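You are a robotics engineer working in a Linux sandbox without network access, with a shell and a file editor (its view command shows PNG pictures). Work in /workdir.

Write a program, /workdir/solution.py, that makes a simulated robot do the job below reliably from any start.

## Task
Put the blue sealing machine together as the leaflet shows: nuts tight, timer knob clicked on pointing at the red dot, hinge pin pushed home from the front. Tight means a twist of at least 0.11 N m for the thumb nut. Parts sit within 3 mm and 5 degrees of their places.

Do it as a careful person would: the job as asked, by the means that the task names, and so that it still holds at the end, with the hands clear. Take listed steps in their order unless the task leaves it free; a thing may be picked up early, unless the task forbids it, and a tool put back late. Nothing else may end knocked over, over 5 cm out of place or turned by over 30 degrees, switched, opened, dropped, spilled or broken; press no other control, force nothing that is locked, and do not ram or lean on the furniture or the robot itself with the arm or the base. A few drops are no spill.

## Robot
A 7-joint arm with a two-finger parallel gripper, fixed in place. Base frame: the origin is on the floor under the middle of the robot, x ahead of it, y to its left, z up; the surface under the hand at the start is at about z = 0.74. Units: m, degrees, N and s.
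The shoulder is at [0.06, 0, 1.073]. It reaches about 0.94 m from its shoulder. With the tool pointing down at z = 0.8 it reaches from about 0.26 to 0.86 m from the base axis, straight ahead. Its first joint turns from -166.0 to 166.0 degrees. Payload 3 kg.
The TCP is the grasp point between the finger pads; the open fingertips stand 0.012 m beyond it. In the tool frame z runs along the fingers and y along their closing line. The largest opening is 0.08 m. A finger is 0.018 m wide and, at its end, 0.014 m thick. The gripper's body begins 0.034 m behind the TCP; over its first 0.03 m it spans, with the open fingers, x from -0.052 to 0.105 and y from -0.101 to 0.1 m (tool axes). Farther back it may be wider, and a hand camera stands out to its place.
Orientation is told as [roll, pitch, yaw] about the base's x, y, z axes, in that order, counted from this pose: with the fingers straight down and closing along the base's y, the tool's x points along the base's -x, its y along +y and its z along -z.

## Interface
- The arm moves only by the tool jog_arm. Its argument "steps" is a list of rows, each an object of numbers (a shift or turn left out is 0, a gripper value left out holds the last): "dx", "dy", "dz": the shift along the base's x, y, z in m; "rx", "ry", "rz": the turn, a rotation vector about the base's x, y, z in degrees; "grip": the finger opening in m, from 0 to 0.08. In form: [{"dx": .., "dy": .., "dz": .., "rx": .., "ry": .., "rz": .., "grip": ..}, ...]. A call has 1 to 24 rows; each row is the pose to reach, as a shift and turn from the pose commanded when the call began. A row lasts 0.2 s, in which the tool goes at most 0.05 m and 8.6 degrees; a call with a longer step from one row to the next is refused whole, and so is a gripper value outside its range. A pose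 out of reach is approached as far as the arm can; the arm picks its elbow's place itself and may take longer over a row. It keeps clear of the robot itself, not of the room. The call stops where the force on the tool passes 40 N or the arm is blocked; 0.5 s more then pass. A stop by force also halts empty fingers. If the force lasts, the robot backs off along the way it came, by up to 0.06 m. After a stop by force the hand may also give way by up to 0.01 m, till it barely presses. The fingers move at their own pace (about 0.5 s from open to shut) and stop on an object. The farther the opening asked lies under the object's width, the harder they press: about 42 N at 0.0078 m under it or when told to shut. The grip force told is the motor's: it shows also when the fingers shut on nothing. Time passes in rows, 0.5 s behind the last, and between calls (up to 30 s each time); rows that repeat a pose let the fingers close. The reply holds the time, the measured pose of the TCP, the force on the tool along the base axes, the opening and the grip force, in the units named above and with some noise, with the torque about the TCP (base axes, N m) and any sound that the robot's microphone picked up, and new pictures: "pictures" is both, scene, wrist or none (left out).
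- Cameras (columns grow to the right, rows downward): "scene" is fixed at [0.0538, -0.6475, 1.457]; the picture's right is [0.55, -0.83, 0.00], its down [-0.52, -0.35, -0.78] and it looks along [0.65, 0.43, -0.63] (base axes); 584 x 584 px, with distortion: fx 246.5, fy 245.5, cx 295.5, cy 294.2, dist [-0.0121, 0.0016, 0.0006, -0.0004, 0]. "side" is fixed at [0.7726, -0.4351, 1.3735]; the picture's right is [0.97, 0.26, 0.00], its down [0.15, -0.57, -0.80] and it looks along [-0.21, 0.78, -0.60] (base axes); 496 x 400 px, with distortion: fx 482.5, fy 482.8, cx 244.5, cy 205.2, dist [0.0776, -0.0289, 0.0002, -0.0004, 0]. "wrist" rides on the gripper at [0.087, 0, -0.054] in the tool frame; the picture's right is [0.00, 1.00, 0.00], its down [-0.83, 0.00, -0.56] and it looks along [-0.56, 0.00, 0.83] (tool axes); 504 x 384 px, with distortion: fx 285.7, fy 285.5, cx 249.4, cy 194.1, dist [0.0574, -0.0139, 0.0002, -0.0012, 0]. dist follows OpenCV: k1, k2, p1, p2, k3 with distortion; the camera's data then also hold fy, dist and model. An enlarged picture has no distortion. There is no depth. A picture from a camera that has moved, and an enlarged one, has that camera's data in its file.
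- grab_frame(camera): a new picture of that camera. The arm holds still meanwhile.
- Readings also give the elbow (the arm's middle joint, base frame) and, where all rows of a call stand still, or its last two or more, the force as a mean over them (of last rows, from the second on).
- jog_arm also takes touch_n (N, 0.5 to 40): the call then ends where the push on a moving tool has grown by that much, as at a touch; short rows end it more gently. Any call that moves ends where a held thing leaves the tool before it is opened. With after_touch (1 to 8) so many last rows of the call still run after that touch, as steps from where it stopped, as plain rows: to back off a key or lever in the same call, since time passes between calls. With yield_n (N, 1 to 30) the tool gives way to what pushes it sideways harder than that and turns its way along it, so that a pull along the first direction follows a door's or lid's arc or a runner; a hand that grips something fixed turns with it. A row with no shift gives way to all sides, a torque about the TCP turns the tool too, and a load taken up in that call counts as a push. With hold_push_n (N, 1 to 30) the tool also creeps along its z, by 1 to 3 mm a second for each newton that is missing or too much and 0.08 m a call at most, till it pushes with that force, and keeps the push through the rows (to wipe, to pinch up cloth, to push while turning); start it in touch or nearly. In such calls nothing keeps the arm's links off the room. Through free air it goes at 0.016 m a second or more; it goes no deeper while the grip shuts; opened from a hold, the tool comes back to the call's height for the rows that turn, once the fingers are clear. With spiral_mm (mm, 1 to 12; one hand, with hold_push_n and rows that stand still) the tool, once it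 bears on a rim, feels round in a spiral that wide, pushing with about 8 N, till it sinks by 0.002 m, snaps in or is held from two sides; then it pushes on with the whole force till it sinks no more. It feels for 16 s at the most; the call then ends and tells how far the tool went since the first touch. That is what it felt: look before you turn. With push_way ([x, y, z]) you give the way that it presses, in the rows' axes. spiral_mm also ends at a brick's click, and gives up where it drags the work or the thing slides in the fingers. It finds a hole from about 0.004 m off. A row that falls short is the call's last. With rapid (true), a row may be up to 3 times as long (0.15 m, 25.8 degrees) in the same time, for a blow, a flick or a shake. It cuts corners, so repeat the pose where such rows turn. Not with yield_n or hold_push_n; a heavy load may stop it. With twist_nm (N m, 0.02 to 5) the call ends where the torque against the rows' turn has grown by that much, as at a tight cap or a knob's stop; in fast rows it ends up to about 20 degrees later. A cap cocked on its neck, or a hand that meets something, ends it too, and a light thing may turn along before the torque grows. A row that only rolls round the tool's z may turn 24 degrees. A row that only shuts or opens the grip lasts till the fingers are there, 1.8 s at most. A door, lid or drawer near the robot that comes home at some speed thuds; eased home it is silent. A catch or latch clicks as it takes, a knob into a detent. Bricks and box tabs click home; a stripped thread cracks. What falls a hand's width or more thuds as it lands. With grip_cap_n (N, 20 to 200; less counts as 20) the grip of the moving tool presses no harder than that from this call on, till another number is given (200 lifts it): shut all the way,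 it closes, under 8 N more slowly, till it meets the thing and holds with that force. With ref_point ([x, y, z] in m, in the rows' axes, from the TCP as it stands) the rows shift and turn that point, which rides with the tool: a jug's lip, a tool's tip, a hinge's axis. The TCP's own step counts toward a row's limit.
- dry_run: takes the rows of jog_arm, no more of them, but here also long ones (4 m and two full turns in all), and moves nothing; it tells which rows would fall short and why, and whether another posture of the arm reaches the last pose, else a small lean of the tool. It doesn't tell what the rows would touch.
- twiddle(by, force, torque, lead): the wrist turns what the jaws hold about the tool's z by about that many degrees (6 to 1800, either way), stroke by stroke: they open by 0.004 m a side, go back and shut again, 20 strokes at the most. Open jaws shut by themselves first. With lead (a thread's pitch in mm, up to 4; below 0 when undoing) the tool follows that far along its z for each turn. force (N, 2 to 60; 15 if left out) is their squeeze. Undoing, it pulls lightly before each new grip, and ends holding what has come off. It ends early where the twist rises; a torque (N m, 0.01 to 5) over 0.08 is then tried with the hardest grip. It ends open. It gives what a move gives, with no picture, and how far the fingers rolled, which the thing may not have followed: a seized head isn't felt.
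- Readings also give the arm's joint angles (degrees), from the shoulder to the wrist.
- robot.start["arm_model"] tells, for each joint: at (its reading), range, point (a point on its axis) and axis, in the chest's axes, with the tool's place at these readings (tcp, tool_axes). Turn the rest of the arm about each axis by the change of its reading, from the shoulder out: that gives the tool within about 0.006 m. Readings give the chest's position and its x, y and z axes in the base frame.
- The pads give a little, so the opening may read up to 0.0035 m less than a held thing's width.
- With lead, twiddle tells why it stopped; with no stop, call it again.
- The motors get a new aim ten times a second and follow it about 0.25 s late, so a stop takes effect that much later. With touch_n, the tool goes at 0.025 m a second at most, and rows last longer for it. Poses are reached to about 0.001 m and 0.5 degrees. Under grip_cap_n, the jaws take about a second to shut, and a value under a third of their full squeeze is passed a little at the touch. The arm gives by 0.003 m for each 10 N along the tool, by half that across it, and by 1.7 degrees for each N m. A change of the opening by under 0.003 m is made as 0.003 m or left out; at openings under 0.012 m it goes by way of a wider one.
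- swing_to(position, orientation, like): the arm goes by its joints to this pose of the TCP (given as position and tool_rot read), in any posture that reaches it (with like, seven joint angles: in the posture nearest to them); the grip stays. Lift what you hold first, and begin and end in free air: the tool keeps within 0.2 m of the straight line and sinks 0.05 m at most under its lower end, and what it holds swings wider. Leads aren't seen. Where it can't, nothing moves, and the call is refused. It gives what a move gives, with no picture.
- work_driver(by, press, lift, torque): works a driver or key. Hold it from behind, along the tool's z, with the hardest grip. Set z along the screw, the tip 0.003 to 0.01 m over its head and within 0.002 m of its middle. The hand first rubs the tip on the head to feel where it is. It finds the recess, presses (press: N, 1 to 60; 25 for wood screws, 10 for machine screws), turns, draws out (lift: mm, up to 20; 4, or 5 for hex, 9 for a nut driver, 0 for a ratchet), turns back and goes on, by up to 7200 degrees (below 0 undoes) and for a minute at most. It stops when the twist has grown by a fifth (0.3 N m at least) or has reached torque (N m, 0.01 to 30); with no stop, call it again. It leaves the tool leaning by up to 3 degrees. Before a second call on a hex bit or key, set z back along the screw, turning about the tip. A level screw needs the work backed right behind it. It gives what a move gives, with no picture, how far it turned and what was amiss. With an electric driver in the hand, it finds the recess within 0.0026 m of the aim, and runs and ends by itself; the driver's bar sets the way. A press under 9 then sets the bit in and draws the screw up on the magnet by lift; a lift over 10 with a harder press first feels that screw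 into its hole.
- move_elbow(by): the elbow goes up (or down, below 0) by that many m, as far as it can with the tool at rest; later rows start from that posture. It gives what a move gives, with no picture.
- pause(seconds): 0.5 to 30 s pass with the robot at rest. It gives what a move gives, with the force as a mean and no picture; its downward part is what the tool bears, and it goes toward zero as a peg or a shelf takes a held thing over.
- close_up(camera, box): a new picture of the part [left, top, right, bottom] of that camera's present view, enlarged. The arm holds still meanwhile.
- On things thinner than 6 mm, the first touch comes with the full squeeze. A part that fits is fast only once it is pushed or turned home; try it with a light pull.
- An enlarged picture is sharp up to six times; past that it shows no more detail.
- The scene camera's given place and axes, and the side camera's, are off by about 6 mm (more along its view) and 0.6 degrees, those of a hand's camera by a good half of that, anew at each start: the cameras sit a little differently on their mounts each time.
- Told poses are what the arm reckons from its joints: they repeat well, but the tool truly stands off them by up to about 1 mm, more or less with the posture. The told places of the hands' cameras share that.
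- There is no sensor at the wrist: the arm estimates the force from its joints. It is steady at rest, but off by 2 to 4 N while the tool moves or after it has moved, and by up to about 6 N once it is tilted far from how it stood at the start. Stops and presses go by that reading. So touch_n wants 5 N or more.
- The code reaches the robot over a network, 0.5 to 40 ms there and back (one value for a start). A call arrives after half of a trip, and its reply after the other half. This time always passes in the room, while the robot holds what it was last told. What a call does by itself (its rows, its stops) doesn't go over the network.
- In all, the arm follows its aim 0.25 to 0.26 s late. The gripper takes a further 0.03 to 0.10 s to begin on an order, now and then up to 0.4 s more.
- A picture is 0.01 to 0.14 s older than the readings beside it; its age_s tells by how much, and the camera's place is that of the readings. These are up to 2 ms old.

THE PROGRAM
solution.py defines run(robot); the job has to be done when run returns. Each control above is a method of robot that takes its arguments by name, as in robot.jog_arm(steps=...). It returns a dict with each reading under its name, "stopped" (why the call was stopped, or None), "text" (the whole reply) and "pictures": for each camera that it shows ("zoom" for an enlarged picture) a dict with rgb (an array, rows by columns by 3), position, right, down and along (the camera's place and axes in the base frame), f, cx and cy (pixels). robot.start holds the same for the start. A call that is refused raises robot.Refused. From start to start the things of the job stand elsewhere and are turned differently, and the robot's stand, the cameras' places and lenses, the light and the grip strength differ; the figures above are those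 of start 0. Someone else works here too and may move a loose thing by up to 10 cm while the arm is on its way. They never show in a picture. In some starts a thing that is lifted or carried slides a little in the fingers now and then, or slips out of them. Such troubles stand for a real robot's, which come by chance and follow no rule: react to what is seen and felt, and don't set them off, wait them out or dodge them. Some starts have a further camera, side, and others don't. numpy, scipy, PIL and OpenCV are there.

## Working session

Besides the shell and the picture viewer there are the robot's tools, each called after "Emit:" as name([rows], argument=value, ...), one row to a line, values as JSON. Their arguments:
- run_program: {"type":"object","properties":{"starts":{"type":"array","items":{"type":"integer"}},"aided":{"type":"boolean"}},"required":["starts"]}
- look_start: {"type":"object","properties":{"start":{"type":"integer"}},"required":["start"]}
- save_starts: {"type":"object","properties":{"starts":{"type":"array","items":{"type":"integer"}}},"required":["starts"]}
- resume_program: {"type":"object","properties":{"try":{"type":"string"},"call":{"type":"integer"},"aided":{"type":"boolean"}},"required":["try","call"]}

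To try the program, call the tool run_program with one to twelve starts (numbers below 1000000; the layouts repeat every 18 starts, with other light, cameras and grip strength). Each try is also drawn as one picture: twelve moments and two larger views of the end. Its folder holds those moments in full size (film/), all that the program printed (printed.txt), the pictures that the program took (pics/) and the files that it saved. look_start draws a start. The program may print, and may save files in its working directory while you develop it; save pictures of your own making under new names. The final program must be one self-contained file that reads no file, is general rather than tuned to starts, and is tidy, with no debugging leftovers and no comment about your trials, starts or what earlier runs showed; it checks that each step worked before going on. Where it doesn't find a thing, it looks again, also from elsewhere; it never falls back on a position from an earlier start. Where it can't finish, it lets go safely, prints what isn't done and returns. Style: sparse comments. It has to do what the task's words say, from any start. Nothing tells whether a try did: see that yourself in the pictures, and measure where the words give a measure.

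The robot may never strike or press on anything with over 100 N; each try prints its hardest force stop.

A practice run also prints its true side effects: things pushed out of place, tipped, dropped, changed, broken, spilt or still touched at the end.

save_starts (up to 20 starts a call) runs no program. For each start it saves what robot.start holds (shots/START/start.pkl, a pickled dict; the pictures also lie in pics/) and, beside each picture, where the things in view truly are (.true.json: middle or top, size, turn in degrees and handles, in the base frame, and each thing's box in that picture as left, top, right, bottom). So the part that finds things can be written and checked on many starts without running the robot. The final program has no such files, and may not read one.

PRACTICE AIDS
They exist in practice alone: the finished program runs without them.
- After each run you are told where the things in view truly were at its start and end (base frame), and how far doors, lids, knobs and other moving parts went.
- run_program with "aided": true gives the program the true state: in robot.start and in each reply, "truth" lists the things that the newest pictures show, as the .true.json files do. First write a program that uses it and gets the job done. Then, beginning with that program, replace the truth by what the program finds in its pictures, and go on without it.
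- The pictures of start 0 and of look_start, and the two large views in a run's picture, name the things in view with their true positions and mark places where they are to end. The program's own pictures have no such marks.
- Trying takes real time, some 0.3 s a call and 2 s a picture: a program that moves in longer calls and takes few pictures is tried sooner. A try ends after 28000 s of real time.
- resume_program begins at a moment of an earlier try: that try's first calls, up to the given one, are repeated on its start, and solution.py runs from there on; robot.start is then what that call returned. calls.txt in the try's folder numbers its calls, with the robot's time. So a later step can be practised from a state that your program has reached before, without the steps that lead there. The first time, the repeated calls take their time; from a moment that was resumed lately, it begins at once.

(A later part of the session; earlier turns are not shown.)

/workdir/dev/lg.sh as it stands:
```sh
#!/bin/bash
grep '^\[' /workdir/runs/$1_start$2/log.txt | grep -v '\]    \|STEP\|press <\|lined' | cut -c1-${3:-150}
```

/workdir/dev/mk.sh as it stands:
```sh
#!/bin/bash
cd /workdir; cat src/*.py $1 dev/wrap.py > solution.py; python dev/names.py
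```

```bash
cd /workdir; dev/lg.sh 043 88 170 | tail -28; cat src/a_geom.py src/b_parts.py
```

```text
[101 t150] confirm wire cover <400.2 600.2 741.3|r0.0 p-0.0 y60.7> 0.86 <400.3 600.3 741.3|r0.0 p0.0 y60.7> 0.86
[105 t157] staged 37.70
[105 t157] turn over <350.0 550.0 741.2|r0.0 p0.0 y-27.8>
[112 t177] candidate wire cover <344.3 558.7 741.4|r0.0 p-0.0 y159.8> 0.55
[116 t187] study wire cover <344.7 558.6 741.3|r-0.2 p-0.2 y159.7> [0.47, 0.87, 0.37, 0.87, 0.41, 0.87]
[118 t192] confirm wire cover <344.5 558.5 741.4|r-0.0 p-0.2 y159.8> 0.64 <344.4 558.6 741.4|r0.0 p-0.2 y-20.3> 0.66
[125 t204] take wire cover hold <69.0 -0.0 11.6|r0.0 p0.0 y180.0> 0 err <0.3 -0.2 -0.8|r-0.0 p-0.2 y0.2> 37.70 39.20 slack 157.02
[128 t211] staged
[130 t216] candidate wire cover <670.8 386.7 741.3|r0.0 p0.0 y85.7> 0.88
[134 t226] study wire cover <670.7 386.6 741.4|r0.2 p0.0 y85.7> [0.16, 0.75, 0.1, 0.74, 0.75, 0.75]
[136 t231] confirm wire cover <671.0 386.7 741.5|r0.0 p-0.0 y85.7> 0.97 <671.0 386.7 741.6|r0.0 p0.0 y85.7> 0.96
[139 t246] confirm thumb nut <649.4 207.1 741.4|r-0.0 p-0.0 y-0.0> 0.96 <649.2 207.1 741.7|r-0.0 p0.0 y-0.6> 0.95
[145 t253] take thumb nut hold <0.0 0.0 14.6|r0.0 p0.0 y0.0> 0 err <-0.2 0.2 -0.0|r0.1 p-0.2 y0.0> 17.10 38.80 slack 170.98
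[145 t253] set down <649.8 50.0 755.7|r0.1 p-0.2 y4.8> <650.0 50.0 741.2|r0.0 p0.0 y4.8>
[154 t265] confirm wire cover <670.9 386.5 741.5|r0.0 p-0.0 y85.7> 0.89 <670.9 386.5 741.5|r0.0 p-0.0 y85.7> 0.89
[162 t300] shove <677.7 507.4 753.8|r0.0 p12.0 y175.7> [ -13.36 -179.5     0.  ] <664.4 327.9 754.5|r0.0 p12.1 y175.8> [-2.7  2.4 -0.1]
[165 t308] candidate wire cover <670.2 211.0 741.4|r0.0 p0.0 y91.6> 0.82
[169 t319] study wire cover <670.3 211.1 740.8|r0.0 p-0.1 y91.6> [0.22, 0.7, 0.23, 0.73, 0.33, 0.67]
[171 t324] confirm wire cover <670.4 211.2 741.0|r0.0 p-0.1 y91.7> 0.88 <670.3 211.3 741.1|r-0.0 p-0.1 y-88.4> 0.88
[178 t335] take wire cover hold <69.0 -0.0 11.6|r0.0 p0.0 y180.0> 0 err <-0.6 -0.2 -0.4|r0.1 p-0.2 y-0.1> 37.70 38.70 slack 166.59
[178 t335] turn over <375.0 425.0 741.2|r0.0 p0.0 y98.4>
[185 t355] candidate wire cover <398.7 431.7 741.2|r-0.0 p-0.0 y123.2> 0.81
[189 t365] study wire cover <398.6 431.9 741.2|r-0.4 p-0.1 y123.2> [0.86, 0.47, 0.86, 0.13, 0.86, 0.87]
[191 t369] confirm wire cover <398.6 431.5 741.2|r-0.0 p-0.1 y123.2> 0.81 <398.8 431.3 741.5|r-0.0 p-0.1 y123.2> 0.81
[197 t375] take wire cover hold <-6.0 -0.0 12.8|r-0.0 p0.0 y-0.0> 0 err <0.1 -0.1 -0.1|r0.1 p0.1 y-0.0> 17.10 38.60 slack 247.34
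[210 t384] lay 0.20 <0.3 0.1 0.8|r-0.3 p-0.1 y-0.0> [-0.6 -0.6 -0.1] None
[214 t387] INSPECT wire cover <0.3 0.8 -0.2|r0.1 p-0.1 y0.1> 0.96
[216 t390] end 283.85 53.32
"""Assembles the blue sealing machine. Lengths are in mm and angles in degrees throughout."""
import re
from collections import namedtuple
from contextlib import suppress
from copy import copy
from functools import cached_property, lru_cache
from itertools import chain, islice, product

import cv2
import numpy as np
from scipy.optimize import least_squares
from scipy.spatial.distance import cdist
from scipy.spatial.transform import Rotation

TIP = 10.6  # how far the fingertips stand beyond the grasp point
TABLE = 740.0


# ---------------------------------------------------------------- poses

def pose(x=0.0, y=0.0, z=0.0, yaw=0.0, pitch=0.0, roll=0.0):
    T = np.eye(4)
    T[:3, :3] = Rotation.from_euler("xyz", [roll, pitch, yaw], degrees=True).as_matrix()
    T[:3, 3] = x, y, z
    return T


def nudge(six):
    T = np.eye(4)
    T[:3, :3] = cv2.Rodrigues(np.radians(np.asarray(six[3:], float)))[0]
    T[:3, 3] = six[:3]
    return T


def displaced(T, six):
    """T shifted along, and turned in place about, the outer frame's axes."""
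    moved = nudge(six) @ T
    moved[:3, 3] = T[:3, 3] + six[:3]
    return moved


def inv(T):
    return np.linalg.inv(T)


def apply(T, points):
    return np.asarray(points, float) @ T[:3, :3].T + T[:3, 3]


def unit(v):
    v = np.asarray(v, float)
    return v / (np.linalg.norm(v, axis=-1, keepdims=True) + 1e-12)


def wrap(angle):
    return (angle + 180.0) % 360.0 - 180.0


def heading(v):
    return float(np.degrees(np.arctan2(v[1], v[0])))


def yaw_of(T):
    return heading([T[0, 0] + T[1, 1], T[1, 0] - T[0, 1]] if T[2, 2] > -0.7 else T[:, 0])


def tilt_of(T):
    return float(np.degrees(np.arccos(np.clip(T[2, 2], -1, 1))))


def turn_between(A, B):
    return Rotation.from_matrix(B[:3, :3] @ A[:3, :3].T).as_rotvec(degrees=True)


def gap(A, B):
    return float(np.linalg.norm(A[:3, 3] - B[:3, 3])), float(np.linalg.norm(turn_between(A, B)))


def rotation_of(T):
    return pose(*-T[:3, 3]) @ T


def untwisted(T, like):
    """T, turned about its own z to come nearest to another pose."""
    return T @ pose(yaw=yaw_of(inv(T) @ like))


def roll_of(T):
    return heading([T[2, 2], T[2, 1]])


def raised(T, height):
    return pose(z=height) @ T


# ---------------------------------------------------------------- shapes

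class Shape:
    """Edge samples to look for, and convex solids that hide them."""

    def __init__(self, step=2.5):
        self.step = step
        self.points, self.tangents, self.radii = np.zeros((0, 3)), np.zeros((0, 3)), np.zeros(0)
        self.solids = []

    def _add(self, points, tangents, radii):
        self.points = np.vstack([self.points, points])
        self.tangents = np.vstack([self.tangents, unit(np.broadcast_to(tangents, points.shape))])
        self.radii = np.r_[self.radii, np.broadcast_to(radii, len(points))]

    def line(self, a, b, radius=0.0, step=None):
        """A sharp edge or, with a radius, both outlines of a rod or rounded edge."""
        a, b = np.array(a, float), np.array(b, float)
        n = max(2, int(np.linalg.norm(b - a) / (step or self.step) + 0.437))
        points = a + np.outer((np.arange(n) + 0.5) / n, b - a)
        for r in (radius, -radius) if radius else (0.0,):
            self._add(points, b - a, r)
        return self

    def outline(self, x0, x1, y0, y1, z, radius=0.0):
        r = radius
        corners = [(x0 + r, y0 + r), (x1 - r, y0 + r), (x1 - r, y1 - r), (x0 + r, y1 - r)]
        for a, b in zip(corners, corners[1:] + corners[:1]):
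            length = np.abs(np.subtract(a, b)).max()
            self.line((*a, z - r), (*b, z - r), r, np.clip(length / 12, 1.0, self.step))
        return self

    def circle(self, centre, radius, axis=2, n=20, rounding=0.0):
        u, v = np.eye(3)[(axis + 1) % 3], np.eye(3)[(axis + 2) % 3]
        t = np.arange(n)[:, None] * 2 * np.pi / n
        self._add(centre + radius * (np.cos(t) * u + np.sin(t) * v), np.cos(t) * v - np.sin(t) * u, rounding)
        return self

    def block(self, x0, x1, y0, y1, z0, z1, radius=0.0):
        low = np.array([x0, min(y0, y1), z0]) + radius
        high = np.array([x1, max(y0, y1), z1]) - radius
        normals = np.vstack([np.eye(3), -np.eye(3)])
        if radius:
            t = np.arange(16) * np.pi / 8
            fan = np.c_[np.cos(t), np.sin(t), 0 * t]
            normals = np.vstack([np.roll(fan, k, axis=1) for k in range(3)])
        self.solids.append((normals, np.maximum(normals * low, normals * high).sum(1) + radius))
        return self

    def box(self, x0, x1, y0, y1, z0, z1, posts=False):
        self.block(x0, x1, y0, y1, z0, z1).outline(x0, x1, y0, y1, z1)
        for x in (x0, x1) if posts else ():
            self.line((x, y0, z0), (x, y0, z1)).line((x, y1, z0), (x, y1, z1))
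        return self

    def rod(self, start, length, radius, axis=2, step=1.2):
        w, u, v = (np.eye(3)[(axis + k) % 3] for k in range(3))
        t = np.arange(16)[:, None] * np.pi / 8
        normals = np.vstack([np.cos(t) * u + np.sin(t) * v, w, -w])
        self.solids.append((normals, normals @ start + np.r_[np.full(16, radius * 0.98), length, 0]))
        return self.line(start, start + w * length, radius, step)

    def button(self, x0, x1, radius, rounding):
        """The outline of a cylinder along x with rounded rims."""
        x0, x1, core = x0 + rounding, x1 - rounding, radius - rounding
        for x, side in product((x0, x1), (-1, 1)):
            self.circle((x, 0, 0), core, 0, 72, side * rounding)
        a, b = np.radians(np.mgrid[0:181:15, 0:360:15]).reshape(2, -1)
        normals = np.c_[np.cos(a), np.sin(a) * np.cos(b), np.sin(a) * np.sin(b)]
        self.solids.append((normals, core * np.sin(a) + np.maximum(x0 * np.cos(a), x1 * np.cos(a)) + rounding))
        return self.line((x0, 0, 0), (x1, 0, 0), radius, 0.8)

    def hides(self, T, eye, points, margin):
        back = inv(T)
        eye, points = apply(back, eye), apply(back, points)
        hidden = np.zeros(len(points), bool)
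        for normals, offsets in self.solids:
            room = offsets + margin - normals @ eye
            rate = (points - eye) @ normals.T
            t = room / np.where(np.abs(rate) < 1e-9, 1e-9, rate)
            enter = np.where(rate <= -1e-9, t, 0).max(1).clip(0, None)
            leave = np.where(rate > -1e-9, t, 1).min(1).clip(None, 1)
            hidden |= enter < leave
        return hidden


def finger_edges(opening):
    shape = Shape(0.7)
    for side in (-1, 1):
        inner, pad, back = (side * (opening / 2 + y) for y in (1, 9.5, 14.2))
        shape.line((-9.4, inner, -8.26), (-9.4, pad + side, -8.26)).line((-9.4, pad, -8), (-9.4, pad, 5))
        shape.line((-9.4, back, -8), (-9.4, back + 0.2 * side, 5))
    return shape


def skin(x0, x1, y0, y1, z0, z1, step, margin):
    """Points on a box, each with the room that it needs."""
    axes = [np.linspace(a, b, int(abs(b - a) / step) + 2) for a, b in ((x0, x1), (y0, y1))]
    return np.array([(x, y, z, margin) for x in axes[0] for y in axes[1] for z in (z0, z1)])


@lru_cache
def hand_skin(opening):
    boxes = [skin(-22, 22, -102, 102, 34, 65, 12, 4), skin(-31, 31, -104, 104, 65, 100, 30, 4),
             skin(22, 52, -25, 25, 40, 100, 14, 4), skin(-116, -75, -14, 14, 46, 88, 14, 4),
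             skin(-55, 55, -90, 55, 105, 260, 40, 4)]
    for side in (-1, 1):
        inner = side * opening / 2
        boxes += [skin(-9.6, 9.6, inner, inner + 14.3 * side, -TIP, 9, 3.5, 0.2),
                  skin(-11, 11, inner + 8 * side, inner + 26 * side, 11, 37, 7, 1)]
    return np.vstack(boxes)


def finger_shape(opening):
    shape = Shape()
    for side in (-1, 1):
        inner = side * opening / 2
        shape.block(-9.5, 9.5, inner, inner + side * 14, -12, 9)
        shape.block(-11, 11, inner + side * 8, inner + side * 21, 6, 20)
        shape.block(-12, 12, inner + side * 10, inner + side * 30, 18, 50)
    return shape


# ---------------------------------------------------------------- the parts

def along(x0, x1, ys, z, n):
    return np.array([(x, y, z) for x in np.linspace(x0, x1, n) for y in ys])


def ring(radius, z, n=8):
    t = np.arange(n) * 2 * np.pi / n
    return np.c_[radius * np.cos(t), radius * np.sin(t), np.full(n, float(z))]


class Kind:
    """What a sort of thing looks like.

    seed is a colour, a point that shows it and a radius beyond which that colour mostly ends;
    probes are colours ("-" for any other) with points that show them; fold is the turn that
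    changes nothing; grain is the search step in place and turn; lies are its resting poses, and
    rolls turn them into others that look much the same from above.
    """

    def __init__(self, name, shape, seed, probes, fold, grain, lies, rolls=()):
        self.name, self.shape, self.seed, self.probes = name, shape, seed, probes
        self.fold, self.grain, self.lies, self.rolls = fold, grain, lies, rolls
        self.forms = [self]
        self.middle = (shape.points.min(0) + shape.points.max(0)) / 2
        self.size = np.ptp(shape.points, axis=0).max()

    def rolled(self, T, angle):
        return T @ pose(*self.middle, roll=angle) @ pose(*-self.middle)


class Thing:
    def __init__(self, kind, T, merit=1.0):
        self.kind, self.pose, self.merit = kind, T, merit
        self.fitted = self.studied = False

    @property
    def middle(self):
        return apply(self.pose, self.kind.middle)

    @property
    def body(self):
        return self.kind.shape, self.pose


BED, RAILS = 58.2, 12.0
STUDS = [(55, 25.5), (-55, -25.5), (-55, 25.5), (55, -25.5)]


def make_base():
    """Origin on the middle of the bed, x toward the knob, the front at -y."""
    s = Shape(4).block(-170.2, 129.8, -42.5, 42.5, -BED, -0.2, 4).outline(-170.2, 129.8, -42.5, 42.5, -0.2, 4)
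    for k in (-1, 1):
        s.line((104 * k, -19.5, 0), (104 * k, 19.5, 0), step=2).line((-80, 37.7 * k, 0.35), (80, 37.7 * k, 0.35))
        s.rod((95 * k, 0, 1), 7, 2).circle((95 * k, 0, 13.9), 0.77, n=6)
        for j in (-1, 1):
            s.line((81 * k, 19.5 * j, 0), (104 * k, 19.5 * j, 0))
            s.line((80.25 * k, 20.4 * j, 0.35), (80.25 * k, 37.7 * j, 0.35), step=2)
        s.box(-161.8, -128.3, 14.7 * k, 20.55 * k, 0, 38.9, posts=True)
        s.circle((-145, 14.7 * k, 28), 3.7, 1, 12).circle((-145, 20.55 * k, 28), 3.7, 1, 12)
    for x, y in STUDS:
        s.rod((x, y, 2), 11, 2.52)
    s.box(-131.7, -128, -14.7, 14.7, 0, 17.25).box(-162.2, -154.8, -14.7, 14.7, 0, 17.25)
    s.circle((96.5, -29, 0), 2.2, n=14).rod((111, -29, 0), 6, 2.95).circle((111, -29, 10.3), 1.76, n=10)
    probes = [("blue", along(-120, 118, (-25, 0, 25), 0, 2)), ("blue", along(-163, -95, (-30, 0, 30), 0, 4)),
              ("-blue", along(-74, 74, (-31, 0, 31), 0, 4)), ("dark", along(-72, 72, (-32, 32), 0, 2)),
              ("-blue", along(-150, 110, (-58, 58), 0, 5))]
    return Kind("base", s, ("dark", (0, -29, 0), None), probes, 360, (5, 3), [pose(z=BED)])


def strip(length, width, height, holes, bore):
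    s = Shape(4).box(-length, length, -width, width, 0, height).outline(-length, length, -width, width, 0)
    return s.circle((holes, 0, height), bore).circle((-holes, 0, height), bore)


def make_bar():
    probes = [("pale", along(-86, 86, (0,), 5, 4)), ("pale", along(-100, 100, (-4.5, 4.5), 4, 9)),
              ("-pale", along(-90, 90, (-14, 14), 3, 6)), ("-pale", along(-111, 111, (0,), 3, 2))]
    return Kind("insulating bar", strip(103, 7, 5, 95, 2.6), ("pale", (0, 0, 5), 20), probes, 180, (3, 2),
                [pose()], (90,))


def make_wire():
    s = Shape(4).box(-103, -87.3, -5.9, 5.9, 0, 1.8).box(87.3, 103, -5.9, 5.9, 0, 1.8)
    s.box(-87.3, 87.3, -2.45, 2.45, 0, 1.2).circle((95, 0, 1.8), 2.7).circle((-95, 0, 1.8), 2.7)
    probes = [("grey", along(-89, 89, (0,), 1, 4)), ("grey", along(-80, 80, (0,), 1, 12)),
              ("grey", along(-95, 95, (-4.2, 4.2), 1.5, 2)), ("-grey", along(-75, 75, (-6,), 1, 8)),
              ("-grey", along(-75, 75, (6,), 1, 8)), ("-grey", along(-109, 109, (0,), 1, 2))]
    return Kind("heating wire", s, ("grey", (0, 0, 1), 10), probes, 180, (2, 1), [pose()])


def make_cover():
    s = Shape(4).box(-80, 80, -9.15, 9.15, 0, 8.8)
    s.box(-80, 80, 9.15, 19.5, 0, 1.1).box(-80, 80, -19.5, -9.15, 0, 1.1)
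    probes = [("tan", along(-72, 72, (0,), 8, 4)), ("tan", along(-75, 75, (-15, 0, 15), 2, 9)),
              ("-tan", along(-70, 70, (-26, 26), 1, 6)), ("-tan", along(-89, 89, (-12, 0, 12), 4, 2))]
    return Kind("wire cover", s, ("tan", (0, 0, 8), None), probes, 180, (4, 3), [pose()], (-20, 20))


def make_upturned_cover():
    s = Shape(4).box(-80, 80, -8, 8, 0, 1.1).block(-80, 80, 8, 9.15, 0, 8).block(-80, 80, -9.15, -8, 0, 8)
    s.box(-80, 80, 8, 19.5, 7.7, 8.8).box(-80, 80, -19.5, -8, 7.7, 8.8)
    probes = [("tan", along(-72, 72, (-14, 14), 8, 3)), ("tan", along(-75, 75, (-14, 14), 8, 9)),
              ("-tan", along(-70, 70, (-30, 30), 8, 6)), ("-tan", along(-91, 91, (-12, 0, 12), 6, 2))]
    return Kind("wire cover", s, ("tan", (0, 14, 8), None), probes, 180, (4, 3), [pose()], (-20, 20))


def make_plate():
    probes = [("dark", along(-72, 72, (0,), 3, 4)), ("dark", along(-76, 76, (-8.5, 8.5), 3, 8)),
              ("-dark", along(-70, 70, (-18, 18), 2, 6)), ("-dark", along(-87, 87, (-6, 6), 2, 2))]
    return Kind("clamp plate", strip(80, 12, 3, 55, 3.2), ("dark", (0, 0, 3), 30), probes, 180, (3, 3),
                [pose()], (-28, 28))


def make_nut():
    s = Shape().rod((0, 0, 4), 11, 8.95).rod((0, 0, 0), 4, 6)
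    s.circle((0, 0, 15), 8.95, n=36).circle((0, 0, 4), 8.95, n=36).circle((0, 0, 0), 6, n=24)
    s.circle((0, 0, 15), 2.8).circle((0, 0, 0), 2.8)
    probes = [("brass", ring(6.3, 14)), ("brass", ring(6, 6)), ("-brass", ring(16, 8))]
    return Kind("thumb nut", s, ("brass", (5.5, 0, 13), 22), probes, 0, (1.5, 15),
                [pose(), pose(z=15, roll=180), pose(z=8.7, pitch=90)], (180,))


def make_knob():
    """The pointer runs along -x."""
    s = Shape(1).rod((0, 0, 0), 15, 9.49).circle((0, 0, 17), 7.9, n=24)
    s.circle((0, 0, 15), 9.49, n=36).circle((0, 0, 0), 9.49, n=36).circle((0, 0, 0), 3.3)
    probes = [("black", ring(6.5, 12)), ("black", ring(6, 5)), ("-black", ring(17, 9))]
    return Kind("timer knob", s, ("black", (0, 0, 4), 22), probes, 0, (1.5, 15),
                [pose(), pose(z=17, roll=180), pose(z=9.45, pitch=90)], (180,))


def make_lever():
    """Origin on the hinge axis, x toward the black grip."""
    s = Shape(4).box(-17, 17, -14, 14, -10.5, 10, posts=True).outline(-17, 17, -14, 14, -10.5)
    s.circle((0, -14, 0), 3.5, 1, 12).circle((0, 14, 0), 3.5, 1, 12).block(-10, 10, -10, 10, -20, -10)
    for x0, x1, y, z, r in (17, 235, 13.9, 10, 2.4), (235, 290, 14.4, 10.9, 3.4):
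        s.block(x0, x1, -y, y, -z, z, r).outline(x0, x1, -y, y, z, r).outline(x0, x1, -y, y, 2 * r - z, r)
    probes = [("blue", along(0, 220, (0,), 8, 4)), ("dark", along(243, 283, (-6, 6), 8, 3)),
              ("blue", along(-11, 228, (-9, 9), 8, 8)), ("-blue", along(0, 220, (-26, 26), 4, 6))]
    return Kind("pressing arm", s, ("blue", (136, 0, 8), 40), probes, 360, (4, 2), [pose(z=20)], (-90, -33, 33, 90, 180))


def make_pin():
    """Origin under the head, x toward the tip."""
    s = Shape().button(-14, 0, 8, 1).rod((0, 0, 0), 37, 3, 0, 0.7).circle((46, 0, 0), 0.9, 0, 8)
    probes = [("red", along(-12, -3, (-5, 0, 5), 3, 3)), ("-red", along(-22, 8, (-14, 14), 0, 3))]
    return Kind("hinge pin", s, ("red", (-7.5, 0, 3), 20), probes, 360, (2, 12), [pose(z=8, pitch=7.5)])


def make_holder(with_pin):
    """The pin's block, in the frame of the pin."""
    s = Shape(2).box(1.3, 31.3, -16, 16, -24, 14.4, posts=True).box(-13.9, 46.3, -25, 25, -27, -24.2)
    s.outline(-13.9, 46.3, -25, 25, -27)
    if with_pin:
        s.button(-14, 0, 8, 1).rod((31, 0, 0), 6, 3, 0)
    probes = [("red", along(-12, -6, (-3, 0, 3), 7.3, 2)), ("-red", along(6, 26, (-11, 0, 11), 15, 3)),
              ("-grey", along(6, 26, (-11, 0, 11), 15, 3)), ("grey", along(-10, 42, (-21, 21), -24, 4))]
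    return Kind("pin block", s, ("red", (-9, 0, 5), 20), probes, 360, (2, 8), [pose(z=27)])


def make_leaflet():
    """Origin on the middle of the lower edge, y pointing behind it."""
    top = np.array([0, 151, 265])
    s = Shape(8).line((-211, 0, 1), (211, 0, 1)).line(top - (211, 0, 0), top + (211, 0, 0))
    s.line((-211, 0, 1), top - (211, 0, 0)).line((211, 0, 1), top + (211, 0, 0))
    normals = np.vstack([np.eye(3), -np.eye(3), unit([0, -265, 151])])
    s.solids.append((normals, np.array([211, 190, 265, 211, 0, 0, 0.0])))
    probes = [("pale", along(-202, 202, (8, 14), 19, 2)), ("-grey", along(-224, 224, (0, 8), 10, 2)),
              ("-pale", along(-200, 200, (-14,), 0, 9)), ("pale", along(-200, 200, (143,), 251, 9)),
              ("pale", along(-200, 200, (60,), 105, 9))]
    return Kind("leaflet", s, ("pale", (0, 143, 251), None), probes, 360, (8, 3), [pose()])


BASE, BAR, WIRE, COVER, PLATE = make_base(), make_bar(), make_wire(), make_cover(), make_plate()
NUT, KNOB, LEVER, PIN = make_nut(), make_knob(), make_lever(), make_pin()
HOLDER, EMPTY_HOLDER, LEAFLET = make_holder(True), make_holder(False), make_leaflet()
UPTURNED = make_upturned_cover()
COVER.forms = UPTURNED.forms = [COVER, UPTURNED]

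# width between the pads; height of the fingertips on the part; how far above its seat it may be let go;
# holds as (cost, x on the part, yaw), of which those from MAKESHIFT up only serve to fetch a part nearer.
Grip = namedtuple("Grip", "width depth drop holds")
MAKESHIFT = 20
AROUND = [(0, 0, yaw) for yaw in range(0, 360, 15)]
ANYWHERE = [(MAKESHIFT + abs(x) / 10, x, yaw) for x in (-69, -60, -22, 0, 22, 60, 69) for yaw in (0, 180)]
END_IN_VIEW = [(0, -22, 0), (0, 22, 180)] + ANYWHERE
CENTRED = [(0, -6, 0), (0, 6, 180), (3, -22, 0), (3, 22, 180)] + ANYWHERE
GRIPS = {
    BAR: Grip(14, -2.5, 6, END_IN_VIEW),
    WIRE: Grip(4.9, -3, 5.5, END_IN_VIEW),
    COVER: Grip(18.3, 2.2, 2, CENTRED),
    UPTURNED: Grip(39, 1, 0, [(MAKESHIFT, -69, 0), (MAKESHIFT, 69, 180)]),
    PLATE: Grip(24, -1.2, 11, CENTRED),
    NUT: Grip(17.6, 4, 5, AROUND),
    KNOB: Grip(18.9, 6, 1, [(0, 0, yaw) for yaw in np.arange(11.25, 360, 22.5)]),
    LEVER: Grip(27.8, -5, 1, [(0, 163, 180), (3, 97, 0)]
                + [(MAKESHIFT + abs(x - 137) / 8, x, yaw) for x in (100, 137, 175) for yaw in (0, 180)]),
    PIN: Grip(16, -6, 0, [(2, -11, 0), (0, -11, 180), (5, -13, 0), (3, -13, 180)]),
}
GRIPS[HOLDER] = GRIPS[PIN]
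PIN_TRAVEL = 51
```

```bash
cd /workdir; dev/mk.sh; cat dev/tr.py dev/names.py
```

```text
import sys,glob,re,itertools
for d in sorted(glob.glob(f'/workdir/runs/{sys.argv[1]}_start*'),key=lambda d:int(d.split('start')[1])):
    L=open(d+'/log.txt').read().split('\n'); step=''; ev=[]
    for l in L:
        if '] STEP' in l: step=l.split()[-1]
        c=l[1:].split(' ')[0]
        if 'TROUBLE' in l:
            t=l.split('TROUBLE ')[1]; t='SLIP' if 'left the tool' in t else 'FORCE' if 'its limit' in t else ' '.join(t.split()[3:9]); ev.append((step+':'+t,c))
        if '] study' in l: ev.append((step+':study',c))
        if '] set down' in l: ev.append((step+':setdown',c))
        if 'Traceback' in l: ev.append(('CRASH',c))
    print(d.split('start')[1],'; '.join(f"{k}@{g[0][1]}"+(f"x{len(g)}" if len(g)>1 else '') for k,g in ((k,list(g)) for k,g in itertools.groupby(ev,lambda e:e[0])))[:int(sys.argv[2]) if len(sys.argv)>2 else 600])
import dis,builtins,sys,os,types
src=open('/workdir/solution.py').read(); os.makedirs('/tmp/w',exist_ok=True); os.chdir('/tmp/w')
c=compile(src,'solution.py','exec'); g={}; exec(c,g)
def walk(c):
    for i in dis.get_instructions(c):
        if i.opname=='LOAD_GLOBAL' and i.argval not in g and not hasattr(builtins,i.argval): print('UNDEFINED',i.argval,'in',c.co_name)
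    for k in c.co_consts:
        if isinstance(k,types.CodeType): walk(k)
walk(c)
```

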